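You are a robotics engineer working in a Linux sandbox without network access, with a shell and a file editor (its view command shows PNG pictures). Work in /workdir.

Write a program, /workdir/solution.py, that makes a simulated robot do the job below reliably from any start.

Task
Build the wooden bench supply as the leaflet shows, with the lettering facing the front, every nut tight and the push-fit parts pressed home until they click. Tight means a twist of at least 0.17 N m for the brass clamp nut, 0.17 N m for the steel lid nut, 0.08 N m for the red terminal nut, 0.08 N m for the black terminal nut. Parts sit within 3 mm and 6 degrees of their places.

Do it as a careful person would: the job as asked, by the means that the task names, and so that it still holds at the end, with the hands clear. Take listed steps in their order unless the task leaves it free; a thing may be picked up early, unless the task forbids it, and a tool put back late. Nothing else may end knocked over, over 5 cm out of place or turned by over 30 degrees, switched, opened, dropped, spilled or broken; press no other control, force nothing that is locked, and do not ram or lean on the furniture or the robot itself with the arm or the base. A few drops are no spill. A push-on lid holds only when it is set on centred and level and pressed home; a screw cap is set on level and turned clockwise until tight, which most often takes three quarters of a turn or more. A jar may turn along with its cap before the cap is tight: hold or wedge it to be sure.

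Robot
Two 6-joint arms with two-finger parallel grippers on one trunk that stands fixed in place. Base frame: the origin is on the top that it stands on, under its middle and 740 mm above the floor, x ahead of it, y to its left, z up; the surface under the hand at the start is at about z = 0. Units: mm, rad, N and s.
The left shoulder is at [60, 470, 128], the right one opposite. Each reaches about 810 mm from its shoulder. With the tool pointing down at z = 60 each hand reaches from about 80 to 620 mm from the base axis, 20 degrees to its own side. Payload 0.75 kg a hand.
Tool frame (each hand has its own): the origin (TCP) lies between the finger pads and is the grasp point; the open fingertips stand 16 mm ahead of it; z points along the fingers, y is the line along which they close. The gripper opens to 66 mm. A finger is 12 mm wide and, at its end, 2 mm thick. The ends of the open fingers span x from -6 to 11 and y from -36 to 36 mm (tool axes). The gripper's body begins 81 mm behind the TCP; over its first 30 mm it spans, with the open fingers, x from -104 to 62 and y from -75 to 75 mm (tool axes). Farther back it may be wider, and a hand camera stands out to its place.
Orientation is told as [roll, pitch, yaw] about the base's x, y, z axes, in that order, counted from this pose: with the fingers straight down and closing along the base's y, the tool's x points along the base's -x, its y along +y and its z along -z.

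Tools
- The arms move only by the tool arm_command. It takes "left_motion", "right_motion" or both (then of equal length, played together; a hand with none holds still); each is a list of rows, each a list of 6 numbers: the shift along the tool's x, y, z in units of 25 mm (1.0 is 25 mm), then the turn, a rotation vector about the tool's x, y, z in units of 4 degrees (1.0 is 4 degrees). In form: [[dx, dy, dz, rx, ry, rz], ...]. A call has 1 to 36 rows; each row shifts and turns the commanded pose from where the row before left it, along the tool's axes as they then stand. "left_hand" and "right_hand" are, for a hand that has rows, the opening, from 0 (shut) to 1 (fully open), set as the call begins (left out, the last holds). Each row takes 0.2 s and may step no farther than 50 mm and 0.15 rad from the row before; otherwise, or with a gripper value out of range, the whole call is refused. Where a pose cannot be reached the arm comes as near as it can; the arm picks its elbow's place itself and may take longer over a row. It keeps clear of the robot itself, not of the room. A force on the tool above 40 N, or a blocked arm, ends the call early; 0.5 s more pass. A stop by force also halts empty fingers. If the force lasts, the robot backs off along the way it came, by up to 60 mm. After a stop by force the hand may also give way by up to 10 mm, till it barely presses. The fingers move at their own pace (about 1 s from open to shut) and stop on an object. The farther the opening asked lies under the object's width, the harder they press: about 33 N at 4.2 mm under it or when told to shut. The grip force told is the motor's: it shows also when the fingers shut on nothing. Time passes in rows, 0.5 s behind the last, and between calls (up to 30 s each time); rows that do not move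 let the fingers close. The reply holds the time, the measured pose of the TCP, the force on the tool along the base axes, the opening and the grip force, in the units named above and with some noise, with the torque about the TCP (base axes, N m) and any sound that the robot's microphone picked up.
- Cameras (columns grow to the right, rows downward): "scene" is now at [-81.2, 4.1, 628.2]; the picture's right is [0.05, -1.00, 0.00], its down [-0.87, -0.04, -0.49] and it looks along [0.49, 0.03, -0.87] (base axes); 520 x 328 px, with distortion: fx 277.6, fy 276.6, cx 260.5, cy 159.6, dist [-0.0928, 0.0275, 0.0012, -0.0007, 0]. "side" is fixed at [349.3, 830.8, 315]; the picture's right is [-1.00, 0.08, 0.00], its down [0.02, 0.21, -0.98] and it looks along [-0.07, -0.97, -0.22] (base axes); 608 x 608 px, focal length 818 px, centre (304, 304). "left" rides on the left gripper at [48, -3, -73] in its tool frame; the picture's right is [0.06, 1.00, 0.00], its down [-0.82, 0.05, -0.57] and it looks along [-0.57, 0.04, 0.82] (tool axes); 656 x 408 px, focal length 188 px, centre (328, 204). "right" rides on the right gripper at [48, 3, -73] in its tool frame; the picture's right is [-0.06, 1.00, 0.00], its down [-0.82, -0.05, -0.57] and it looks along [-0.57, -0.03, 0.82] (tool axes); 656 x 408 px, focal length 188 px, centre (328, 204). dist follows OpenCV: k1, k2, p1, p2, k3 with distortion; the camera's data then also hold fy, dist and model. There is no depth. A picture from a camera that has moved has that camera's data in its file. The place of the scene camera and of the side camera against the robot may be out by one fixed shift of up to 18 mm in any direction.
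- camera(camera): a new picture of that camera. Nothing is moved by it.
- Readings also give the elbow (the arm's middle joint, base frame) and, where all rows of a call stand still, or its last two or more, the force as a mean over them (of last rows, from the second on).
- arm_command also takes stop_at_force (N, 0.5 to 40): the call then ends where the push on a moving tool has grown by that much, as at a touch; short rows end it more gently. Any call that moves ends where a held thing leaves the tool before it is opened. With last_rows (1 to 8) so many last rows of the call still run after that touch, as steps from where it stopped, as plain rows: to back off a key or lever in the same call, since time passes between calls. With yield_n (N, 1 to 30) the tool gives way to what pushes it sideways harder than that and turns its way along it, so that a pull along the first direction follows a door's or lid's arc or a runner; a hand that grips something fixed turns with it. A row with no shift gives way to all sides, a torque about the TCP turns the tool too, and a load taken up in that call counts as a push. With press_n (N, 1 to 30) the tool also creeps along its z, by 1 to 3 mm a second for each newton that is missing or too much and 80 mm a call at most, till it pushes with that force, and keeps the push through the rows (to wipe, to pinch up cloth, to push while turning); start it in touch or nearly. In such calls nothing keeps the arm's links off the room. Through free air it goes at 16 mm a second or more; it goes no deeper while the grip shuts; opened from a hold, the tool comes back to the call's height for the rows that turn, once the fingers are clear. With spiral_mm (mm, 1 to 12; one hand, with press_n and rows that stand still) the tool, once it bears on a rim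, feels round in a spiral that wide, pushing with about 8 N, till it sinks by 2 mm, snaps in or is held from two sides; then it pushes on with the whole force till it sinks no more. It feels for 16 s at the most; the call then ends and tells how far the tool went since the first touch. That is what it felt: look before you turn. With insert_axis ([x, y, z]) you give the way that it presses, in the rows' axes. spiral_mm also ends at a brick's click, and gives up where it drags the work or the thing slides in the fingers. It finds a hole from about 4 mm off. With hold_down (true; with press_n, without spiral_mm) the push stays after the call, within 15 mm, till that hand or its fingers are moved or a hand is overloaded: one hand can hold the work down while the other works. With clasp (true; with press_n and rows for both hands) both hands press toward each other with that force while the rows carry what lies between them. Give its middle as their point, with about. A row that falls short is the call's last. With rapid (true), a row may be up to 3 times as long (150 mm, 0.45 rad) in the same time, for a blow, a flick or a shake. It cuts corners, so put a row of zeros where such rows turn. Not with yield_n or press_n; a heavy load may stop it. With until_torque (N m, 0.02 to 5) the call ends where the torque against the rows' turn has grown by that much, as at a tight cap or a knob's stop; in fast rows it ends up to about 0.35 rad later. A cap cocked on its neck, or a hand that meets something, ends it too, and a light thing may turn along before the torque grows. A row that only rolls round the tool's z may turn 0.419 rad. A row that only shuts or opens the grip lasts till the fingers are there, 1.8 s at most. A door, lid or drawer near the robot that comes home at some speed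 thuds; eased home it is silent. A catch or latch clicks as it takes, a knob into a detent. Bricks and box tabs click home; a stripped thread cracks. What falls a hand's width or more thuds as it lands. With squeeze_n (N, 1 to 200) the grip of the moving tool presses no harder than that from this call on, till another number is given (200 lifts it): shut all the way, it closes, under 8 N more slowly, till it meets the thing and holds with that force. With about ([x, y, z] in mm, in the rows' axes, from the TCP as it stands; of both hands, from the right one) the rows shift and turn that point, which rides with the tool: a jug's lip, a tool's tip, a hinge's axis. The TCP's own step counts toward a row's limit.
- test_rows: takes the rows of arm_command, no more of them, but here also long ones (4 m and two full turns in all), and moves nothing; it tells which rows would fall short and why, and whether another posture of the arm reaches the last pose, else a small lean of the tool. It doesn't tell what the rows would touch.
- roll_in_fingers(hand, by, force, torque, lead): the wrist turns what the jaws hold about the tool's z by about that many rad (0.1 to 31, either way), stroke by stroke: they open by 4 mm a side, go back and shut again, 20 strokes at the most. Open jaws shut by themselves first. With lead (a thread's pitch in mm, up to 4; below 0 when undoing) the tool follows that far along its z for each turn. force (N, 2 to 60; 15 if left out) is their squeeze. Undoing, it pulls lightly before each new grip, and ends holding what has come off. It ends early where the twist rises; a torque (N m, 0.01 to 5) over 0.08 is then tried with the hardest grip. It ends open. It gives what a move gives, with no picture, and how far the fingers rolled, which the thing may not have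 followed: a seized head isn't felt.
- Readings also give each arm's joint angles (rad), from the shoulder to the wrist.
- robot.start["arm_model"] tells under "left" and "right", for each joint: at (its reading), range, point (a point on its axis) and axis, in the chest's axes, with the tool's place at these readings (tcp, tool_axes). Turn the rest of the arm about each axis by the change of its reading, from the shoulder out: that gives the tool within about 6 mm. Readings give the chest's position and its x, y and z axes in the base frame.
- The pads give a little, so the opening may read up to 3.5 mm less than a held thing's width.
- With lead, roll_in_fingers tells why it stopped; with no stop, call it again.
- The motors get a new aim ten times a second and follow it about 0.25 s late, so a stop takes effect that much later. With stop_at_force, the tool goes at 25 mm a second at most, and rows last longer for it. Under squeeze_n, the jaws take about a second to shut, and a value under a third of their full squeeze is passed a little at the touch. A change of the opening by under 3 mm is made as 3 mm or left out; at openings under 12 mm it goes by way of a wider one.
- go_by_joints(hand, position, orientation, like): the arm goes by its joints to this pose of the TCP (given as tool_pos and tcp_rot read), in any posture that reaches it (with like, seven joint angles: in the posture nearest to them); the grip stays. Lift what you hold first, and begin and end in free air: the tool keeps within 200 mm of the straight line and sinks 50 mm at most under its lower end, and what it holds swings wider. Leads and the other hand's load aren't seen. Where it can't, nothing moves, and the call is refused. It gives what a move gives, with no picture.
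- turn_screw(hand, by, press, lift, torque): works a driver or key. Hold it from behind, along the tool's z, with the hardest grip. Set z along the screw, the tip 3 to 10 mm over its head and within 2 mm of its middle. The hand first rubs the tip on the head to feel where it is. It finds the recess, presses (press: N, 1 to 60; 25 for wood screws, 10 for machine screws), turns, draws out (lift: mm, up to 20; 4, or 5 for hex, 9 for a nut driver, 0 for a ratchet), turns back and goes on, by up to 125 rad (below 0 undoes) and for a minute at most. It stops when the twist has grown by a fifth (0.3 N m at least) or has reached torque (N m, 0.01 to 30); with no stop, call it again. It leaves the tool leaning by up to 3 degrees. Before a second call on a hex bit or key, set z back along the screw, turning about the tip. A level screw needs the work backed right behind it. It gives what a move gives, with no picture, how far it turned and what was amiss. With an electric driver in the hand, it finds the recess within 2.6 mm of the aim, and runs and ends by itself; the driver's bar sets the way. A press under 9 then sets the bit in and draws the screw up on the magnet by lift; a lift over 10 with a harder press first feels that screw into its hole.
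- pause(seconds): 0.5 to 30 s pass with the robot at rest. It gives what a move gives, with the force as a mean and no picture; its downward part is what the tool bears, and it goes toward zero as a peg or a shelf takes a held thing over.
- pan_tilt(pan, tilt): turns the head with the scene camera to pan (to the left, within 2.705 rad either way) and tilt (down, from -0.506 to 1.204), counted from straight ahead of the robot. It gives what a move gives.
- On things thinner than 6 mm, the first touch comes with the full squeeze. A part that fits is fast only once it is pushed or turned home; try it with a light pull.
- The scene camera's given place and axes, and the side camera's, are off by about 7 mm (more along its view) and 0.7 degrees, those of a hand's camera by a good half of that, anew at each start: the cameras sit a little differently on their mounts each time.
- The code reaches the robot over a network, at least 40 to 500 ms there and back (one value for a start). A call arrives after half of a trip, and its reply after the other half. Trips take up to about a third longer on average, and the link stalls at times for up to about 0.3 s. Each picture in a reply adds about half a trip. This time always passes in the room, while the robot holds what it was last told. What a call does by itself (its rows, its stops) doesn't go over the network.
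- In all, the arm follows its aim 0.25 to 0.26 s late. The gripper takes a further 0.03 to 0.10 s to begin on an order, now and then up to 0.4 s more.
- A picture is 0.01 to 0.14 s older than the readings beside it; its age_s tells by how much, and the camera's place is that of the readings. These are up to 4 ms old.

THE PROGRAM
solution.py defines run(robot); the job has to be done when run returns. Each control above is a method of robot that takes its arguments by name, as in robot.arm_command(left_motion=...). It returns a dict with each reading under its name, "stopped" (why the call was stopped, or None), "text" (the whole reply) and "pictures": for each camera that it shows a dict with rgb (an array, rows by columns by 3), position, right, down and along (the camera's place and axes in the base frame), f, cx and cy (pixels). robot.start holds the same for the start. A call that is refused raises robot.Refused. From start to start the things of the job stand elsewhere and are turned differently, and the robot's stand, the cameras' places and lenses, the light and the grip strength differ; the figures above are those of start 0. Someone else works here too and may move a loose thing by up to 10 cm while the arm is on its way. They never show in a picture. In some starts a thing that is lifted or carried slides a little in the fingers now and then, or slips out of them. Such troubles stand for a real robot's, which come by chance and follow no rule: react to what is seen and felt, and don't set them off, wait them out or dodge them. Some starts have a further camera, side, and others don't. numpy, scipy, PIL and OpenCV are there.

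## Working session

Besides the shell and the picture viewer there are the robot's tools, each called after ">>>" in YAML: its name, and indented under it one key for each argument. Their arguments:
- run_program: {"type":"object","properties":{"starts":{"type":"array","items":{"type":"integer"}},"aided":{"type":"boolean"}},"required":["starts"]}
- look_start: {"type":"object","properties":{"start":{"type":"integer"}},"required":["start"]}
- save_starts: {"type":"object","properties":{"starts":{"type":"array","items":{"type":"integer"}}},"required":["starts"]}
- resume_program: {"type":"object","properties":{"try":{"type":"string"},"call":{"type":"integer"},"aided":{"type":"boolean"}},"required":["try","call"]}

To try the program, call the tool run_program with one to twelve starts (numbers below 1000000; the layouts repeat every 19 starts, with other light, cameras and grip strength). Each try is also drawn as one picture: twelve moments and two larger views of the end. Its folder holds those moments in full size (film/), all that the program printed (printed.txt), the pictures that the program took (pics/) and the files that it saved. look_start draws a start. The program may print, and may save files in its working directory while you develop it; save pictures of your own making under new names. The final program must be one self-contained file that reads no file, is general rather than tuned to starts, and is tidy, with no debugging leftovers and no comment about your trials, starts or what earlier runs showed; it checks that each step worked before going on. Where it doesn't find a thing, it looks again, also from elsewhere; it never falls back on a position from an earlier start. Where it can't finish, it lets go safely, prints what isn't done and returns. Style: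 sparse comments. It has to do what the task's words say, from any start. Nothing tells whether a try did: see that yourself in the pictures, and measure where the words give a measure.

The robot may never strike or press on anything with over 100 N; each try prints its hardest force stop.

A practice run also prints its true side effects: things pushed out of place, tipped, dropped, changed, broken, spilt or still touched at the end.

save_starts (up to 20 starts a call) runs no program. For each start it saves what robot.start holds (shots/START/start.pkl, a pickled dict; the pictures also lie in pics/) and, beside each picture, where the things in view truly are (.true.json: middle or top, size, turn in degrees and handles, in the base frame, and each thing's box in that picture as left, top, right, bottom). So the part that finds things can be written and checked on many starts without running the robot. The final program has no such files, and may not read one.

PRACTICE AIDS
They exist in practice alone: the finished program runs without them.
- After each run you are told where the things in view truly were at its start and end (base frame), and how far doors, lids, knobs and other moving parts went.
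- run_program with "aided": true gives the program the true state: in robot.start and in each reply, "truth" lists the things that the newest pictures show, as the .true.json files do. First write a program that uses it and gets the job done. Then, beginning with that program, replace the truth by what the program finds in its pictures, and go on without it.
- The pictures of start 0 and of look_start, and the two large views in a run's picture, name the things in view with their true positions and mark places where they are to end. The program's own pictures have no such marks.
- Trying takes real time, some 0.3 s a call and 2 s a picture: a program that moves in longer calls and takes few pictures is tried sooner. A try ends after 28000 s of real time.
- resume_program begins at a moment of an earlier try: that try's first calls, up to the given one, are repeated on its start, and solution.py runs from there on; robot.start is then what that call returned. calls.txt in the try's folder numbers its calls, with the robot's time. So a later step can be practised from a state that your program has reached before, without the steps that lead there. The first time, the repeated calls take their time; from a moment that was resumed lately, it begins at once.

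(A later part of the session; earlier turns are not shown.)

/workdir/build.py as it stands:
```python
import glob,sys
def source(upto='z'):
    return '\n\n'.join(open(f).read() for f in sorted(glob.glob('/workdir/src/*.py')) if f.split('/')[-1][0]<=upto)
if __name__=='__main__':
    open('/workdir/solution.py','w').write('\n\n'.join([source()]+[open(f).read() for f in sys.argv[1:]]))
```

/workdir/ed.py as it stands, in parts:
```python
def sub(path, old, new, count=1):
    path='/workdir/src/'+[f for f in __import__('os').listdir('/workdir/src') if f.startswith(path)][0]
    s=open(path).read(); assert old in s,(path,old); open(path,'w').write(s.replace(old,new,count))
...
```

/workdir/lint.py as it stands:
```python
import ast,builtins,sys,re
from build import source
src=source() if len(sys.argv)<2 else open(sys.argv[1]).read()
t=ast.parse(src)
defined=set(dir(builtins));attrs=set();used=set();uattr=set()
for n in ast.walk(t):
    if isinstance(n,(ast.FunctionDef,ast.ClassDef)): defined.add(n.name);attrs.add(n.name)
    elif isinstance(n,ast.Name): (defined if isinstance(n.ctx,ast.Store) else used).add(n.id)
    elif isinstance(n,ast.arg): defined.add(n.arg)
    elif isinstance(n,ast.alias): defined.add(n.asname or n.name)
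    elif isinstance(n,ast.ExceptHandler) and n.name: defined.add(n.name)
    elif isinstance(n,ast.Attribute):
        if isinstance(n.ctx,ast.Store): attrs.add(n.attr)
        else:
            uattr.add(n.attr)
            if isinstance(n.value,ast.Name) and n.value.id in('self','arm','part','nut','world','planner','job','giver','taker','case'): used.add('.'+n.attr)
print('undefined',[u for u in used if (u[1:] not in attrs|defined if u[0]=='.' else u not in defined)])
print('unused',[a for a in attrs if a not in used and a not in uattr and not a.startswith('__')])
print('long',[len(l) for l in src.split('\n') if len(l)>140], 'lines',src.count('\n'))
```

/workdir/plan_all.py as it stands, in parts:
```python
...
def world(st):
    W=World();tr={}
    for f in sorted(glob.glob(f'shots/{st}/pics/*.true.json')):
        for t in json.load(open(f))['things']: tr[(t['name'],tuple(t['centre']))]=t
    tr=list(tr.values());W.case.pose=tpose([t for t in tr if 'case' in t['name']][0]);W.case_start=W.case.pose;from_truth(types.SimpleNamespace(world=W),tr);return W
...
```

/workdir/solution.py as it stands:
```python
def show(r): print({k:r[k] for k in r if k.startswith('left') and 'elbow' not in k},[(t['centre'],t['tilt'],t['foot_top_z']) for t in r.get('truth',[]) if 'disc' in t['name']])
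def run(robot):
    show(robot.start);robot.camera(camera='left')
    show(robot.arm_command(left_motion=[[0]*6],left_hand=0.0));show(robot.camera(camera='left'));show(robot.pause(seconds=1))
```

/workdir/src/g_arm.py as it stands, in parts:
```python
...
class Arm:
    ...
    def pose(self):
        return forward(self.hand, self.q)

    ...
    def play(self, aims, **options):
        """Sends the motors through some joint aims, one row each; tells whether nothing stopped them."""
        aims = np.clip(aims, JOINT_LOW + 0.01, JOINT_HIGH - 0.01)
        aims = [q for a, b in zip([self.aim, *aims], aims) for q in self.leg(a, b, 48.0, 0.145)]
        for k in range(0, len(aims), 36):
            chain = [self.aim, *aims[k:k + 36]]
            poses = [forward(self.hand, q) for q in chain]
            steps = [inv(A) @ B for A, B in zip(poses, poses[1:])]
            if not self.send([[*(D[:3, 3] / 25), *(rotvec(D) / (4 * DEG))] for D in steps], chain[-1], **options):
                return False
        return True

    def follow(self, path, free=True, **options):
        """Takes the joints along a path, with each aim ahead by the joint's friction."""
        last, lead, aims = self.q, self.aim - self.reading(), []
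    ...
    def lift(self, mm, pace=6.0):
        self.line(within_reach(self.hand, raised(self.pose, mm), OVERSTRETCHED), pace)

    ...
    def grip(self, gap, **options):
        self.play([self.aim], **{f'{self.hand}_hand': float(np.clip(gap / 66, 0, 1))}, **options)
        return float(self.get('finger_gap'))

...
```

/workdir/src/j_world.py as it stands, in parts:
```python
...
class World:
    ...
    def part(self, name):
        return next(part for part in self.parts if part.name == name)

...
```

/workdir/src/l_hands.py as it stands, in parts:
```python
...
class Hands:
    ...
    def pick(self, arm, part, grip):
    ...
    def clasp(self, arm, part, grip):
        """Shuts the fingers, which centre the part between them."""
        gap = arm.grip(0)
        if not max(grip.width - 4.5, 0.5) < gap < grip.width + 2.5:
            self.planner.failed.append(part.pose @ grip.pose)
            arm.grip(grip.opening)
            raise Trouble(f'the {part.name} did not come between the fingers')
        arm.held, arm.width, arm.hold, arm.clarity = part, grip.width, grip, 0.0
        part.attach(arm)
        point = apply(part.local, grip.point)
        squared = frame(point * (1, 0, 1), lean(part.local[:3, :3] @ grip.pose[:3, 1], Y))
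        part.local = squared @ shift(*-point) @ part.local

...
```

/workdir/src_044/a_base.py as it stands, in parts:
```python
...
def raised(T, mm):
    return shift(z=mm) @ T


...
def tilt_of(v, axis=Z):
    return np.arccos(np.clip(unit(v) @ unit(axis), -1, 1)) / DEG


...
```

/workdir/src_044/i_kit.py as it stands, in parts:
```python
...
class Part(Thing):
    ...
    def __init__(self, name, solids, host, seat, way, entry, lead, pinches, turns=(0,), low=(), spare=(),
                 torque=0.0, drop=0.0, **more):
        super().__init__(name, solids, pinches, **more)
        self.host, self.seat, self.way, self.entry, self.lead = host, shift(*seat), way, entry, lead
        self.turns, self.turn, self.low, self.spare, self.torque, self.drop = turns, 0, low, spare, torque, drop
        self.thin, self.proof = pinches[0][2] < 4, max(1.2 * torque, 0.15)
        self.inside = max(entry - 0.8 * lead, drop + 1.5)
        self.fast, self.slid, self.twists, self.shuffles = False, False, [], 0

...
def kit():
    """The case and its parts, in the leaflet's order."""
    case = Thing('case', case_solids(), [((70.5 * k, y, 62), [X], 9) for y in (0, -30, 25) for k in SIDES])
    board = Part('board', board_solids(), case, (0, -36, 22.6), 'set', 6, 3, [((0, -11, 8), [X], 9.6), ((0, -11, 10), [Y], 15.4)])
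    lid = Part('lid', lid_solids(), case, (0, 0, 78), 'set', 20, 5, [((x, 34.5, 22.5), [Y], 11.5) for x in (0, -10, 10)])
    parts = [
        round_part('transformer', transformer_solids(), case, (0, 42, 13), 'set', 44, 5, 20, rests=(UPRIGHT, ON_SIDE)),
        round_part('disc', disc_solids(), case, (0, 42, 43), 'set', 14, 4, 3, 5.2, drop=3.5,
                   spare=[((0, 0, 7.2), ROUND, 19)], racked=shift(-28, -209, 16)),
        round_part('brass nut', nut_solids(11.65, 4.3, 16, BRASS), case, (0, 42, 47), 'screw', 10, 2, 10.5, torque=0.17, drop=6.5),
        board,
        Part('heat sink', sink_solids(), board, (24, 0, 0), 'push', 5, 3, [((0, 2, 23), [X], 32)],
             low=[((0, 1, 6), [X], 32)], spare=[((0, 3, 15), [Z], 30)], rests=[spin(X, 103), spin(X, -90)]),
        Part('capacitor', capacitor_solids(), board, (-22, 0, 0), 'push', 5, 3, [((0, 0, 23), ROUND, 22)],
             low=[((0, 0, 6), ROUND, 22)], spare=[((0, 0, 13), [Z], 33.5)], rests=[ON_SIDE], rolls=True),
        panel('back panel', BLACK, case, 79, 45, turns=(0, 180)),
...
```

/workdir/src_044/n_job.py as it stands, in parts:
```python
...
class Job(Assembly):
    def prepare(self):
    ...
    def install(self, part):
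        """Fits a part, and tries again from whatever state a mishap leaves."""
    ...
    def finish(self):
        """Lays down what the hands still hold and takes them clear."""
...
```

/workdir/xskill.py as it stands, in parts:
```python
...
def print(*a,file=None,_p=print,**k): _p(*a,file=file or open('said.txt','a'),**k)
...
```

```bash
cd /workdir && cat e12.py && python3 - <<'E'
from ed import *
sub('i_',"'set', 14, 4, 3, 5.2, drop=3.5,","'set', 14, 4, 1.5, 3, 5.2, drop=5,")
sub('i_',"self.fast, self.slid, self.twists, self.shuffles = False, False, [], 0","self.fast, self.slid, self.twists, self.shuffles, self.misses = False, False, [], 0, 0")
sub('l_',"""            return False
        self.pick(arm, part, grip)
        arm.lift(25""","""            return False
        if part.name == 'disc' and part.pose[2, 3] > 10:  # a thin rim that was missed is sought lower
            part.pose = raised(part.pose, -min(1.5 * part.misses, 4))
        self.pick(arm, part, grip)
        arm.lift(25""")
sub('l_',"""            self.planner.failed.append(part.pose @ grip.pose)
            arm.grip(grip.opening)
""","""            self.planner.failed.append(part.pose @ grip.pose)
            part.misses += 1
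            arm.grip(grip.opening)
""")
E
grep -n "clasp(" src/*.py; grep -n "failed" src/*.py; sed -n 58,135p src/k_plan.py
```

```text
def run(robot):
    job=begin(robot);W=job.world;c=W.case.pose;LIMIT[0]=time.time()+700
    try:
        if heading(c[:3,0])>0:
            p=W.parts[1];say('disc',p.pose[:3,3].round(1),'rack',W.rack.pose[:3,3].round(1),'case',c[:3,3].round(1))
            for k in range(2):
                try: job.take(p);say('taken');break
                except Trouble as e: say(N(),e,p.pose[:3,3].round(1));job.back_off()
        elif c[1,3]>-20:
            a=job.take(W.parts[11]);say('taken',N())
        else: job.install(W.parts[6])
    except Exception: say(traceback.format_exc()[-600:])
src/l_hands.py:186:        self.clasp(arm, part, grip)
src/l_hands.py:188:    def clasp(self, arm, part, grip):
src/l_hands.py:274:            self.clasp(taker, part, taken)
src/k_plan.py:90:        self.world, self.arms, self.failed = world, arms, []
src/k_plan.py:101:        gaps = np.array([gap6(T, P @ grip.pose) for T in self.failed]).reshape(-1, 6) / (20, 20, 20, 0.3, 0.3, 0.3)
src/l_hands.py:32:            self.planner.failed.append(T)
src/l_hands.py:184:            self.planner.failed += [T, T]
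src/l_hands.py:192:            self.planner.failed.append(part.pose @ grip.pose)
src/l_hands.py:326:            self.planner.failed.clear()
def stretch(nut, seat):
    """How far the nearer arm has to stretch from shoulder to wrist to hold a nut over its seat."""
    return min(norm(seat[:3, 3] + Z * (HAND + nut.entry + 35) - shoulder(hand)) for hand in SIDE)


def cheapest(options, more):
    """The option of least cost among (cost, ...), where more(option) adds a slow part to the cost."""
    best, least = None, np.inf
    for option in sorted(options, key=lambda o: o[0]):
        if option[0] >= least:
            break
        cost = option[0] + more(*option[1:])
        if cost < least:
            best, least = option[1:], cost
    return least, best


def few(options, more, count):
    """For each arm, the first few of some (cost, arm, ...) whose slow cost is finite, with that cost added."""
    found = []
    for option in sorted(options, key=lambda o: o[0]):
        if option[0] < np.inf and sum(f[1] is option[1] for f in found) < count:
            found += [(option[0] + cost, *option[1:]) for cost in [more(*option[1:])] if cost < np.inf]
    return found


def backed(T, mm):
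    return T @ shift(z=-mm)


class Planner:
    def __init__(self, world, arms):
        self.world, self.arms, self.failed = world, arms, []

    def crowding(self, part, P, grip, opening):
        """The cost of coming down on a part at pose P with a grip; infinite if the hand would hit something."""
        obstacles, cost = self.world.placed(part), 0.0
        for rise in (0, 12, 30, 60):
            T = raised(P @ grip.pose, rise)
            rooms = self.world.hand_rooms(T, opening, obstacles)
            if min(rooms.min(), self.world.hand_rooms(T, opening, [(part.shape, P)]).min()) < 0:
                return np.inf
            cost = max(cost, 0.06 * (np.maximum(6 - rooms, 0) ** 2).sum())
        gaps = np.array([gap6(T, P @ grip.pose) for T in self.failed]).reshape(-1, 6) / (20, 20, 20, 0.3, 0.3, 0.3)
        tried, slant = np.exp(-(gaps ** 2).sum(1)).sum(), tilt_of(T[:3, 2], -Z)
        return np.inf if tried > 1.3 or slant > 70 else cost + 6 * tried + 0.15 * max(slant - 42, 0)

    def pick_cost(self, part, grip, P=None):
        return self.crowding(part, part.pose if P is None else P, grip, grip.opening)

    def seating(self, arm, part, grip):
        """The cost of seating a part held with a grip, and the best turn."""
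        roll = -ROLL * SIDE[arm.hand] * (part.way == 'screw')
        seats = {turn: raised(part.host.pose @ part.seat @ spin(Z, turn), part.drop) for turn in part.turns}
        far = part.way == 'screw' and stretch(part, seats[0]) > 590
        rise, limit = (part.entry + 9 - part.drop, OVERSTRETCHED) if far else (part.entry + 12, STRETCHED)
        options = [(reach_cost(arm.hand, S @ grip.pose, rise, roll, limit), turn) for turn, S in seats.items()]
        return cheapest(options, lambda turn: self.crowding(part, seats[turn], grip, grip.width + 9))

    def direct(self, part):
        """The best (arm, grip) that takes a part from where it stands straight to its seat."""
        if tilt_of(part.pose[:3, 2]) > 30:
            return np.inf, None
        limits = (15, 0.0, OVERSTRETCHED) if part.way == 'screw' and part.engaged else ()
        options = [(g.cost + reach_cost(arm.hand, part.pose @ g.pose, *limits), arm, g) for arm in self.arms for g in seat_grips(part)]

        def more(arm, grip):
            cost = self.seating(arm, part, grip)[0]
            return cost + self.pick_cost(part, grip) if cost < np.inf else cost
        return cheapest(options, more)

    def finals(self, part, count=4):
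        """Some good (cost, arm, grip) for seating a part."""
        options = [(g.cost, arm, g) for arm in self.arms for g in seat_grips(part)]
        if part.turns is ANY_TURN:
            options = [o for o in options if abs(o[2].pose[1, 1]) > 0.999]
        return few(options, lambda arm, grip: self.seating(arm, part, grip)[0], count)
```

```bash
cd /workdir && cat > e13.py <<'E'
def run(robot):
    job = Job(robot)
    clasp = job.clasp
    def told(arm, part, grip):
        print('clasp', part.name, grip.point, round(tilt_of(arm.pose[:3, 2], -Z)), arm.hand)
        return clasp(arm, part, grip)
    job.clasp = told
    try:
        job.prepare()
        for part in job.world.parts[:2]:
            job.install(part)
    except Trouble as trouble:
        print(f'Stopped: {trouble}.')
    finally:
        job.finish()
E
rm -f resume.txt; python3 build.py && python3 lint.py; python3 build.py e13.py
```

```text
undefined []
unused ['run']
long [] lines 2578
```

>>> run_program:
  starts: [217,209,212,216,220]

```text
start 217: the program ran to its end; ended at 308 s after 192 calls; force stops 0; side effects: none; picture: runs/047_start217/film.png
truly, at the start (base frame, mm): plywood supply case middle [190.0, -74.0, 46.0], turned 90.0 degrees; ring transformer middle [109.0, 58.0, 15.0], turned -107.0 degrees; steel clamp disc middle [203.0, 164.0, 18.0], turned -89.0 degrees; green regulator board middle [325.0, 120.0, 24.0], turned 155.0 degrees; cream front panel middle [413.0, 141.0, 36.0], turned -89.0 degrees; black back panel middle [458.0, 142.0, 36.0], turned -89.0 degrees; plywood supply lid middle [372.0, -378.0, 17.0], turned 164.0 degrees; brass clamp nut middle [276.0, 33.0, 8.0], turned -116.0 degrees; blue smoothing capacitor middle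 [551.0, 118.0, 11.0], turned 32.0 degrees; finned heat sink middle [218.0, 265.0, 9.0], turned 122.0 degrees; steel lid nut middle [346.0, -92.0, 8.0], turned 100.0 degrees; steel lid nut middle [427.0, -154.0, 8.0], turned 115.0 degrees; black panel voltmeter middle [231.0, -440.0, 12.0], turned 20.0 degrees; red rocker switch middle [253.0, -232.0, 8.0], turned 82.0 degrees; blue charging outlet middle [106.0, -325.0, 8.0], turned -74.0 degrees; white voltage knob middle [34.0, -273.0, 9.0], turned -63.0 degrees
truly, at the end (base frame, mm): plywood supply case middle [190.0, -74.0, 46.0], turned 90.0 degrees; ring transformer middle [147.0, -74.0, 28.0], turned -86.0 degrees; steel clamp disc middle [148.0, -74.0, 45.0], turned -109.0 degrees; green regulator board middle [325.0, 120.0, 24.0], turned 155.0 degrees; cream front panel middle [413.0, 141.0, 36.0], turned -89.0 degrees; black back panel middle [458.0, 142.0, 36.0], turned -89.0 degrees; plywood supply lid middle [372.0, -378.0, 17.0], turned 164.0 degrees; brass clamp nut middle [276.0, 33.0, 8.0], turned -116.0 degrees; blue smoothing capacitor middle [551.0, 118.0, 11.0], turned 32.0 degrees; finned heat sink middle [218.0, 265.0, 9.0], turned 122.0 degrees; steel lid nut middle [346.0, -92.0, 8.0], turned 100.0 degrees; steel lid nut middle [427.0, -154.0, 8.0], turned 115.0 degrees; black panel voltmeter middle [231.0, -440.0, 12.0], turned 20.0 degrees; red rocker switch middle [253.0, -232.0, 8.0], turned 82.0 degrees; blue charging outlet middle [106.0, -325.0, 8.0], turned -74.0 degrees; white voltage knob middle [34.0, -273.0, 9.0], turned -63.0 degrees
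clasp transformer [ 0.  0. 20.] 0 left
clasp disc [0.  0.  1.5] 1 left
Not done: brass nut, board, heat sink, capacitor, back panel, front panel, lid, lid nut, lid nut, outlet, voltmeter, switch, red nut, black nut, knob.

start 209: the program ran to its end; ended at 307 s after 188 calls; force stops 0; side effects: none; picture: runs/047_start209/film.png
truly, at the start (base frame, mm): plywood supply case middle [278.0, -5.0, 46.0], turned -94.0 degrees; ring transformer middle [138.0, 317.0, 15.0], turned -79.0 degrees; steel clamp disc middle [223.0, 221.0, 18.0], turned -90.0 degrees; green regulator board middle [450.0, 2.0, 17.0], turned 12.0 degrees; cream front panel middle [433.0, 194.0, 36.0], turned -90.0 degrees; black back panel middle [478.0, 194.0, 36.0], turned -90.0 degrees; plywood supply lid middle [360.0, -185.0, 17.0], turned -91.0 degrees; brass clamp nut middle [314.0, 103.0, 8.0], turned -92.0 degrees; blue smoothing capacitor middle [403.0, 278.0, 11.0], turned 75.0 degrees; finned heat sink middle [302.0, 275.0, 9.0], turned -49.0 degrees; steel lid nut middle [459.0, 71.0, 8.0], turned -81.0 degrees; steel lid nut middle [416.0, -30.0, 8.0], turned -125.0 degrees; black panel voltmeter middle [363.0, -355.0, 12.0], turned -114.0 degrees; red rocker switch middle [273.0, -322.0, 8.0], turned 151.0 degrees; blue charging outlet middle [154.0, -74.0, 8.0], turned -158.0 degrees; white voltage knob middle [150.0, -363.0, 9.0], turned 122.0 degrees
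truly, at the end (base frame, mm): plywood supply case middle [278.0, -5.0, 46.0], turned -94.0 degrees; ring transformer middle [320.0, -7.0, 28.0], turned -83.0 degrees; steel clamp disc middle [320.0, -7.0, 45.0], turned -101.0 degrees; green regulator board middle [450.0, 2.0, 17.0], turned 12.0 degrees; cream front panel middle [433.0, 194.0, 36.0], turned -90.0 degrees; black back panel middle [478.0, 194.0, 36.0], turned -90.0 degrees; plywood supply lid middle [360.0, -185.0, 17.0], turned -91.0 degrees; brass clamp nut middle [314.0, 103.0, 8.0], turned -92.0 degrees; blue smoothing capacitor middle [403.0, 278.0, 11.0], turned 75.0 degrees; finned heat sink middle [302.0, 275.0, 9.0], turned -49.0 degrees; steel lid nut middle [459.0, 71.0, 8.0], turned -81.0 degrees; steel lid nut middle [416.0, -30.0, 8.0], turned -125.0 degrees; black panel voltmeter middle [363.0, -355.0, 12.0], turned -114.0 degrees; red rocker switch middle [273.0, -322.0, 8.0], turned 151.0 degrees; blue charging outlet middle [154.0, -74.0, 8.0], turned -158.0 degrees; white voltage knob middle [150.0, -363.0, 9.0], turned 122.0 degrees
clasp transformer [ 0.  0. 20.] 0 left
clasp disc [0.  0.  1.5] 1 left
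Not done: brass nut, board, heat sink, capacitor, back panel, front panel, lid, lid nut, lid nut, outlet, voltmeter, switch, red nut, black nut, knob.

start 212: the program ran to its end; ended at 366 s after 219 calls; force stops 0; side effects: none; picture: runs/047_start212/film.png
truly, at the start (base frame, mm): plywood supply case middle [335.0, 50.0, 46.0], turned -85.0 degrees; ring transformer middle [188.0, 87.0, 15.0], turned -100.0 degrees; steel clamp disc middle [277.0, 308.0, 18.0], turned -92.0 degrees; green regulator board middle [177.0, 235.0, 8.0], turned -12.0 degrees; cream front panel middle [486.0, 273.0, 36.0], turned -92.0 degrees; black back panel middle [531.0, 272.0, 36.0], turned -92.0 degrees; plywood supply lid middle [399.0, -144.0, 17.0], turned -91.0 degrees; brass clamp nut middle [297.0, 169.0, 8.0], turned -73.0 degrees; blue smoothing capacitor middle [443.0, 207.0, 15.0], turned -26.0 degrees; finned heat sink middle [208.0, 170.0, 9.0], turned -89.0 degrees; steel lid nut middle [463.0, 124.0, 8.0], turned -54.0 degrees; steel lid nut middle [485.0, 0.0, 8.0], turned -89.0 degrees; black panel voltmeter middle [269.0, -382.0, 12.0], turned 164.0 degrees; red rocker switch middle [246.0, -128.0, 8.0], turned -122.0 degrees; blue charging outlet middle [264.0, -264.0, 8.0], turned -74.0 degrees; white voltage knob middle [362.0, -305.0, 9.0], turned 52.0 degrees
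truly, at the end (base frame, mm): plywood supply case middle [334.0, 29.0, 46.0], turned -90.0 degrees; ring transformer middle [375.0, 29.0, 28.0], turned -132.0 degrees; steel clamp disc middle [375.0, 29.0, 45.0], turned -123.0 degrees; green regulator board middle [177.0, 235.0, 8.0], turned -12.0 degrees; cream front panel middle [486.0, 273.0, 36.0], turned -92.0 degrees; black back panel middle [531.0, 272.0, 36.0], turned -92.0 degrees; plywood supply lid middle [399.0, -144.0, 17.0], turned -91.0 degrees; brass clamp nut middle [297.0, 169.0, 8.0], turned -73.0 degrees; blue smoothing capacitor middle [443.0, 207.0, 15.0], turned -26.0 degrees; finned heat sink middle [208.0, 170.0, 9.0], turned -89.0 degrees; steel lid nut middle [463.0, 124.0, 8.0], turned -54.0 degrees; steel lid nut middle [485.0, 0.0, 8.0], turned -89.0 degrees; black panel voltmeter middle [269.0, -382.0, 12.0], turned 164.0 degrees; red rocker switch middle [246.0, -128.0, 8.0], turned -122.0 degrees; blue charging outlet middle [264.0, -264.0, 8.0], turned -74.0 degrees; white voltage knob middle [362.0, -305.0, 9.0], turned 52.0 degrees
clasp case [-70.5   0.   62. ] 1 left
clasp transformer [ 0.  0. 20.] 1 left
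clasp case [-70.5   0.   62. ] 1 left
clasp disc [0.  0.  1.5] 1 left
Not done: brass nut, board, heat sink, capacitor, back panel, front panel, lid, lid nut, lid nut, outlet, voltmeter, switch, red nut, black nut, knob.

start 216: the program ran to its end; ended at 360 s after 202 calls; force stops 0; side effects: none; picture: runs/047_start216/film.png
truly, at the start (base frame, mm): plywood supply case middle [301.0, -66.0, 46.0], turned -89.0 degrees; ring transformer middle [153.0, 69.0, 15.0], turned -88.0 degrees; steel clamp disc middle [245.0, 185.0, 18.0], turned -87.0 degrees; green regulator board middle [130.0, 174.0, 8.0], turned -130.0 degrees; cream front panel middle [456.0, 171.0, 36.0], turned -87.0 degrees; black back panel middle [501.0, 173.0, 36.0], turned -87.0 degrees; plywood supply lid middle [396.0, -333.0, 17.0], turned -87.0 degrees; brass clamp nut middle [238.0, 64.0, 8.0], turned 22.0 degrees; blue smoothing capacitor middle [191.0, 267.0, 11.0], turned -45.0 degrees; finned heat sink middle [259.0, 234.0, 9.0], turned 3.0 degrees; steel lid nut middle [384.0, 41.0, 8.0], turned 89.0 degrees; steel lid nut middle [375.0, -204.0, 8.0], turned -78.0 degrees; black panel voltmeter middle [227.0, -265.0, 12.0], turned 16.0 degrees; red rocker switch middle [305.0, -218.0, 8.0], turned -47.0 degrees; blue charging outlet middle [115.0, -353.0, 8.0], turned 114.0 degrees; white voltage knob middle [54.0, -68.0, 9.0], turned -142.0 degrees
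truly, at the end (base frame, mm): plywood supply case middle [296.0, -71.0, 46.0], turned -88.0 degrees; ring transformer middle [338.0, -70.0, 28.0], turned -101.0 degrees; steel clamp disc middle [339.0, -70.0, 45.0], turned -108.0 degrees; green regulator board middle [130.0, 174.0, 8.0], turned -130.0 degrees; cream front panel middle [456.0, 171.0, 36.0], turned -87.0 degrees; black back panel middle [501.0, 173.0, 36.0], turned -87.0 degrees; plywood supply lid middle [396.0, -333.0, 17.0], turned -87.0 degrees; brass clamp nut middle [238.0, 64.0, 8.0], turned 22.0 degrees; blue smoothing capacitor middle [191.0, 267.0, 11.0], turned -45.0 degrees; finned heat sink middle [259.0, 234.0, 9.0], turned 3.0 degrees; steel lid nut middle [384.0, 41.0, 8.0], turned 89.0 degrees; steel lid nut middle [375.0, -204.0, 8.0], turned -78.0 degrees; black panel voltmeter middle [227.0, -265.0, 12.0], turned 16.0 degrees; red rocker switch middle [305.0, -218.0, 8.0], turned -47.0 degrees; blue charging outlet middle [115.0, -353.0, 8.0], turned 114.0 degrees; white voltage knob middle [54.0, -68.0, 9.0], turned -142.0 degrees
clasp case [-70.5   0.   62. ] 0 right
clasp transformer [ 0.  0. 20.] 0 right
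clasp disc [0. 0. 3.] 14 left
Not done: brass nut, board, heat sink, capacitor, back panel, front panel, lid, lid nut, lid nut, outlet, voltmeter, switch, red nut, black nut, knob.

start 220: the program ran to its end; ended at 361 s after 215 calls; force stops 0; side effects: none; picture: runs/047_start220/film.png
truly, at the start (base frame, mm): plywood supply case middle [194.0, -85.0, 46.0], turned -70.0 degrees; ring transformer middle [214.0, 277.0, 15.0], turned -62.0 degrees; steel clamp disc middle [173.0, 171.0, 18.0], turned -90.0 degrees; green regulator board middle [494.0, 175.0, 8.0], turned 64.0 degrees; cream front panel middle [383.0, 143.0, 36.0], turned -90.0 degrees; black back panel middle [428.0, 143.0, 36.0], turned -90.0 degrees; plywood supply lid middle [360.0, -334.0, 17.0], turned 16.0 degrees; brass clamp nut middle [227.0, 51.0, 8.0], turned 148.0 degrees; blue smoothing capacitor middle [441.0, -68.0, 11.0], turned 109.0 degrees; finned heat sink middle [78.0, 146.0, 9.0], turned -33.0 degrees; steel lid nut middle [382.0, 0.0, 8.0], turned 33.0 degrees; steel lid nut middle [363.0, -127.0, 8.0], turned 24.0 degrees; black panel voltmeter middle [430.0, -5.0, 12.0], turned 88.0 degrees; red rocker switch middle [353.0, -191.0, 8.0], turned -40.0 degrees; blue charging outlet middle [109.0, -218.0, 8.0], turned -141.0 degrees; white voltage knob middle [330.0, 17.0, 9.0], turned -4.0 degrees
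truly, at the end (base frame, mm): plywood supply case middle [195.0, -87.0, 46.0], turned -71.0 degrees; ring transformer middle [235.0, -74.0, 28.0], turned -98.0 degrees; steel clamp disc middle [235.0, -74.0, 45.0], turned -85.0 degrees; green regulator board middle [494.0, 175.0, 8.0], turned 64.0 degrees; cream front panel middle [383.0, 144.0, 36.0], turned -90.0 degrees; black back panel middle [428.0, 144.0, 36.0], turned -90.0 degrees; plywood supply lid middle [360.0, -334.0, 17.0], turned 16.0 degrees; brass clamp nut middle [227.0, 51.0, 8.0], turned 148.0 degrees; blue smoothing capacitor middle [441.0, -68.0, 11.0], turned 109.0 degrees; finned heat sink middle [78.0, 146.0, 9.0], turned -33.0 degrees; steel lid nut middle [382.0, 0.0, 8.0], turned 33.0 degrees; steel lid nut middle [363.0, -127.0, 8.0], turned 24.0 degrees; black panel voltmeter middle [430.0, -5.0, 12.0], turned 88.0 degrees; red rocker switch middle [353.0, -191.0, 8.0], turned -40.0 degrees; blue charging outlet middle [109.0, -218.0, 8.0], turned -141.0 degrees; white voltage knob middle [330.0, 17.0, 9.0], turned -4.0 degrees
clasp transformer [ 0.  0. 20.] 7 left
clasp disc [0.  0.  1.5] 6 left
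Not done: brass nut, board, heat sink, capacitor, back panel, front panel, lid, lid nut, lid nut, outlet, voltmeter, switch, red nut, black nut, knob.
```

```bash
cd /workdir && rm -f resume.txt && python3 build.py && cp solution.py v/sol_048.py && cat src/g_arm.py | sed -n 60,330p
```

```text
        return forward(self.hand, self.q)

    @property
    def gap(self):
        return self.width if self.held else float(self.get('finger_gap'))

    @property
    def parked(self):
        return norm(gap6(self.pose, home(self.hand))[:3]) < 30

    @property
    def bulk(self):
        return [(fingers(round(self.gap)), self.pose), (gripper_body(), self.pose)]

    def friction(self, q):
        """How far each motor's aim must lead before the joint follows; at the shoulder it grows with the load."""
        reach = UPPER * np.sin(q[1] + CRANK) + FORE / 2 * np.sin(q[1] + q[2])
        return np.array([4.0, 2.8 + 0.024 * abs(reach), 4.0, 2.0, 1.5, 4.0]) / 1000

    def solve(self, T):
        if slack(self.hand, T) < -0.2:
            raise Trouble(f'the {self.hand} arm cannot reach {T[:3, 3].round()}')
        return joints(self.hand, T)

    def send(self, rows, aim, **options):
        """One call of the arm; tells whether nothing stopped it, and raises Trouble if the held part is gone."""
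        reply = self.link.call('arm_command', **{f'{self.hand}_motion': np.array(rows).tolist()}, **options)
        stopped = reply['stopped'] or 'out of reach' in reply['text']
        self.aim = self.reading() if stopped else aim
        if self.held and self.get('finger_gap') < max(0.8 * self.width - 3, 0.5):
            part, self.held = self.held, None
            part.lose()
            raise Trouble(f'the {part.name} slipped out of the fingers')
        return not stopped

    def play(self, aims, **options):
        """Sends the motors through some joint aims, one row each; tells whether nothing stopped them."""
        aims = np.clip(aims, JOINT_LOW + 0.01, JOINT_HIGH - 0.01)
        aims = [q for a, b in zip([self.aim, *aims], aims) for q in self.leg(a, b, 48.0, 0.145)]
        for k in range(0, len(aims), 36):
            chain = [self.aim, *aims[k:k + 36]]
            poses = [forward(self.hand, q) for q in chain]
            steps = [inv(A) @ B for A, B in zip(poses, poses[1:])]
            if not self.send([[*(D[:3, 3] / 25), *(rotvec(D) / (4 * DEG))] for D in steps], chain[-1], **options):
                return False
        return True

    def follow(self, path, free=True, **options):
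        """Takes the joints along a path, with each aim ahead by the joint's friction."""
        last, lead, aims = self.q, self.aim - self.reading(), []
        way, friction = np.zeros(6), self.friction(path[-1])
        for q in path:
            moves = np.abs(q - last) > 0.0005 + 0.1 * friction
            way, last = np.where(moves, np.sign(q - last), way), np.where(moves, q, last)
            aims.append(last - self.offsets + np.where(way == 0, lead, way * friction))
        done = self.play(aims + aims[-1:], **options)
        if free and self.link.reply['stopped']:
            raise Trouble(f'the {self.hand} arm met something')
        if done and free:
            lead = self.aim - self.reading()
            self.aim -= np.where(way == 0, lead - np.clip(lead, -friction, friction), 0.8 * (lead - way * friction))
        return done

    def leg(self, start, goal, mm, rad):
        """Joint angles from start to goal, in steps that shift and turn the tool by no more than this."""
        count, excess = 1, 1.0
        while excess >= 1:
            count = int(np.ceil(count * excess))
            path = np.linspace(start, goal, count + 1)
            frames = [forward(self.hand, q) for q in path]
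            steps = np.array([gap6(A, B) for A, B in zip(frames, frames[1:])])
            excess = max(norm(steps[:, :3], axis=1).max() / mm, norm(steps[:, 3:], axis=1).max() / rad,
                         np.abs(path[1] - path[0]).max() / (1.2 * rad)) + 1e-6
        return list(path[1:])

    def joint_path(self, poses, pace):
        goals = [self.solve(T) for T in poses]
        return [q for a, b in zip([self.q, *goals], goals) for q in self.leg(a, b, pace, 0.12)]

    def move(self, *poses):
        """Goes through some poses, resting at each so that no corner is cut; turns back if the way is refused."""
        goals, path = [self.solve(T) for T in poses], []
        for a, b in zip([self.q, *goals], goals):
            path += [a, a][:len(path)] + self.leg(a, b, 36.0, 0.12)
        if self.follow(path) or norm(gap6(self.pose, poses[-1])[:3]) < 15:
            return True
        self.follow(path[np.argmin(norm(path - self.q, axis=1))::-1])
        return False

    def line(self, T, pace=8.0, **options):
        start = self.pose
        way = gap6(start, T)
        count = int(max(norm(way[:3]) / pace, norm(way[3:]) / 0.1)) + 1
        return self.follow([self.solve(nudge(start, way * (k + 1) / count)) for k in range(count)], **options)

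    def lift(self, mm, pace=6.0):
        self.line(within_reach(self.hand, raised(self.pose, mm), OVERSTRETCHED), pace)

    def settle(self, T, within=0.9):
        for _ in range(4):
            if norm(gap6(self.pose @ shift(z=12), T @ shift(z=12))[:3]) > within:
                self.follow([self.solve(T)])

    def fine_step(self, T, point):
        """The step of the shoulder and the wrist that brings a point of the tool and its heading to pose T."""
        spot, q, which = shift(*point), self.q, [1, 3, 4, 5]
        for _ in range(2):
            here, J = forward(self.hand, q), jacobian(self.hand, q)[:, which]
            J = np.r_[J[:3] + np.cross(J[3:].T, here[:3, :3] @ point).T, J[5:]]
            q[which] += np.linalg.solve(J, gap6(here @ spot, T @ spot)[[0, 1, 2, 5]])
        return q - self.q, -1 / J[2, 0]

    def close_in(self, T, point=(0, 0, 12), above=0.0, within=0.4, tries=6):
        """Comes down to some height over a pose, on the arc along which the shoulder alone reaches it."""
        q = self.solve(T)
        per_mm = self.fine_step(T, point)[1] * np.eye(6)[1]
        for _ in range(3):
            self.follow(self.leg(self.q, q - per_mm * (above + 5), 4.0, 0.1))
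            if np.abs(self.fine_step(T, point)[0][3:5]).max() < 0.015:
                break
        for k in range(tries):
            step = self.fine_step(T, point)[0] - per_mm * above
            aside, high = 215 * norm(step[3:5]), step[1] / per_mm[1]
            if aside < within * (1 + 0.1 * k) and -1.2 < high < 0.8 or self.get('ft_force')[2] > 7:
                break
            step[1] *= not -1.2 < high < 0.8
            self.follow([self.q + step])
        return 215 * norm(self.fine_step(T, point)[0][3:5])

    def dip(self, mm, newtons=0.0, wiggle=0.0, gap=None):
        """Lowers the tool by the shoulder alone, and on by what makes it push, while the wrist circles and twists by some mm."""
        J = jacobian(self.hand, self.q)
        lever = -J[2, 1]
        step = np.eye(6)[1] * (mm / lever + newtons * lever / STIFFNESS)
        path = [self.q + step * k for k in np.linspace(0, 1, min(int(abs(step[1] * lever) / 2), 6) + 2)[1:]]
        for k in range(1, 22 * (wiggle > 0)):
            size = wiggle * min(k / 11, 1, (21 - k) / 3)
            aside = np.linalg.solve(J[:2, 3:5], size * np.array([np.cos(k * 0.9), np.sin(k * 0.9)]))
            path.append(self.q + step + np.r_[0, 0, 0, aside, 0.02 * size * np.sin(k * 1.3)])
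        if gap is None:
            return self.follow(path, free=False)
        return self.follow([self.q] + path, free=False, **{f'{self.hand}_hand': gap / 66})

    def relax(self):
        """Takes back whatever the motors push with."""
        rest = 0.3 * self.friction(self.q)
        self.play([self.reading() + np.clip(self.aim - self.reading(), -rest, rest)] * 2)

    def roll(self, to, pace=0.4, gap=None, still=0, **options):
        """Sets the grip, then turns the last joint alone to a clockwise angle; tells whether nothing stopped it."""
        way = to - SIDE[self.hand] * self.aim[5]
        count = min(int(abs(way) / pace) + 1, 32)
        rows = [[0, 0, 0, 0, 0, way / count / (4 * DEG)]] * count
        rows += [[0] * 6] * still
        if gap is not None:
            rows, options[f'{self.hand}_hand'] = [[0] * 6] * 2 + rows, gap / 66
        return self.send(rows, np.r_[self.aim[:5], SIDE[self.hand] * to], **options)

    @property
    def rolled(self):
        return SIDE[self.hand] * self.reading()[5]

    @property
    def twist(self):
        """The clockwise torque that the last joint gives."""
        return -self.get('wrist_torque') @ self.read_pose()[:3, 2]

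    def grip(self, gap, **options):
        self.play([self.aim], **{f'{self.hand}_hand': float(np.clip(gap / 66, 0, 1))}, **options)
        return float(self.get('finger_gap'))

    def look(self):
        view = View(self.link.picture(self.hand), self.gains)
        view.arm, view.gap = self, round(self.gap * 2) / 2
        view.reading = joints(self.hand, view.pose @ inv(self.camera))
        return self.locate(view)

    def locate(self, view):
        """Places a view by the present calibration and marks the fingers in it."""
        view.tool = forward(self.hand, view.reading + self.offsets)
        view.pose = view.tool @ self.mount @ self.camera
        view.hide([(fingers(view.gap), view.tool)])
        return view
```

```bash
cd /workdir && sed -n 1,95p src/l_hands.py; cat runs/044_start214/printed.txt
```

```text
# ---------------------------------------------------------------- handling parts

SURVEY = [(150, 60, 0), (300, 60, 0), (430, 60, 0), (430, 220, 0), (430, 380, 0), (290, 380, 0), (290, 220, 0),
          (150, 220, 0), (200, 330, 90), (160, 160, 150)]
FAR = [(550, 380, 0), (550, 260, 0), (520, 140, 0)]
BESIDE = [(-40, 45), (-40, -45), (-55, 0), (-25, 70), (-25, -70), (55, 0)]
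WIDE = [(0, 105), (0, -105), (40, 90), (40, -90)]
SLIDES = [(0, 3, 0), (0, 7, 0), (0, -4, 0), (4, 0, 0), (-4, 0, 0), (0, 1, 10), (0, 1, -10), (0, 2, 22), (0, 2, -22)]


class Hands:
    """Looking at parts, taking them and letting them go."""

    def __init__(self, robot):
        self.link, self.world = Link(robot), World()
        self.arms = [Arm(self.link, hand) for hand in SIDE]
        self.planner = Planner(self.world, self.arms)

    def other(self, arm):
        return self.arms[1 - self.arms.index(arm)]

    def go(self, arm, goal):
        if not arm.move(*self.world.route(arm, goal, self.other(arm).bulk)):
            raise Trouble(f'the {arm.hand} arm was stopped on its way')

    @contextlib.contextmanager
    def trying(self, T):
        """Makes later plans shun a working pose if the work there does not succeed."""
        try:
            yield
        except Trouble:
            self.planner.failed.append(T)
            raise

    def park(self, arm):
        if not arm.parked:
            self.go(arm, home(arm.hand))

    def views_from(self, arm, places):
        """Views from high over some (x, y, yaw)."""
        views = []
        self.park(self.other(arm))
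        arm.grip(66)
        for x, y, yaw in places:
            T = within_reach(arm.hand, tool((x, y, 165), yaw, -10))
            if slack(arm.hand, T) > 0 and self.world.room(arm, T, self.world.placed()) > MARGIN:
                self.go(arm, T)
                views.append(arm.look())
        return views

    def survey(self, places):
        return [view for arm in self.arms for s in [SIDE[arm.hand]]
                for view in self.views_from(arm, [(x, -s * y, s * yaw) for x, y, yaw in places])]

    def views_around(self, point):
        """Views by the nearer free hand of the surroundings of a point."""
        arm = min((arm for arm in self.arms if not arm.held), key=lambda arm: norm(point - shoulder(arm.hand)))
        places = np.array([(-60, 70), (-60, -70), (50, -70), (50, 70), (0, 0)]) + point[:2]
        return self.views_from(arm, [(x, y, 0) for x, y in np.clip(places, (130, -400), (560, 400))])

    def find(self, part):
        """Looks for a part near where it was last, then all over the table."""
        if part.last_seen is not None:
            point = apply(part.last_seen, part.shape.middle)
            Finder(self.world, self.views_around(point), square(point, 190)).find(part)
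        if part.local is None:
            finder = Finder(self.world, self.survey(SURVEY + FAR))
            finder.find(part)
            if part.local is None:
                for other in self.world.alike(part):
                    if other.parent is None:
                        other.lose()
                finder.find_all()
        if part.local is None:
            raise Trouble(f'the {part.name} was not found')

    def find_case(self):
        case, work = self.world.case, self.world.work()
        views = self.views_around(case.middle)
        yaws = heading(case.pose[:3, 0]) + np.arange(-48, 49, 6)
        guesses = [T for _, T in Mosaic(views, 40, square(case.middle, 240), 3.0).search(work, np.eye(4), yaws, 4)]
        prior = belief((20, 20, 1.5), (0.5, 0.5, 15))
        fit = max((Fit(work, views, T, prior, (), (16, 10, 6, 3, 2), spacing=4) for T in [case.pose, *guesses]), key=lambda f: f.score)
        if fit.score > 0.22:
            case.pose = fit.pose

    def look_beside(self, arm, T, rise):
        """Views from beside a working pose; from farther out if the hand holds something large."""
        views, obstacles = [], self.world.placed()
        places, count = (WIDE, 2) if arm.held and arm.held.shape.radius > 100 else (BESIDE, 1)
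        flat = lean(T[:3, 2], -Z) @ T[:3, :3]
        for more, aside in itertools.product((15, 45, 80), places):
            eye = frame(T[:3, 3] + flat[:, :2] @ aside + Z * (rise + more), T)
            if len(views) < count and slack(arm.hand, eye) > 0 and self.world.room(arm, eye, obstacles) > MARGIN:
                self.go(arm, eye)
While fitting the back panel: the left arm cannot reach [347. -18. 115.].
While fitting the back panel: the left arm cannot reach [344. -19. 127.].
While fitting the back panel: the back panel did not get down to the table.
While fitting the back panel: the left arm cannot reach [347. -18. 126.].
While fitting the back panel: the left arm cannot reach [346. -18. 124.].
The bench supply is built.
```

```bash
cd /workdir && python3 lint.py; cmp solution.py v/sol_048.py && cp -r src src_048; grep -c "" solution.py; tail -15 solution.py
```

```text
undefined []
unused ['run']
long [] lines 2578
2578
                self.park(arm)
        left = [part.name for part in self.world.parts if not part.done]
        print('Not done: ' + ', '.join(left) + '.' if left else 'The bench supply is built.')


def run(robot):
    job = Job(robot)
    try:
        job.prepare()
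        for part in job.world.parts:
            job.install(part)
    except Trouble as trouble:
        print(f'Stopped: {trouble}.')
    finally:
        job.finish()
```

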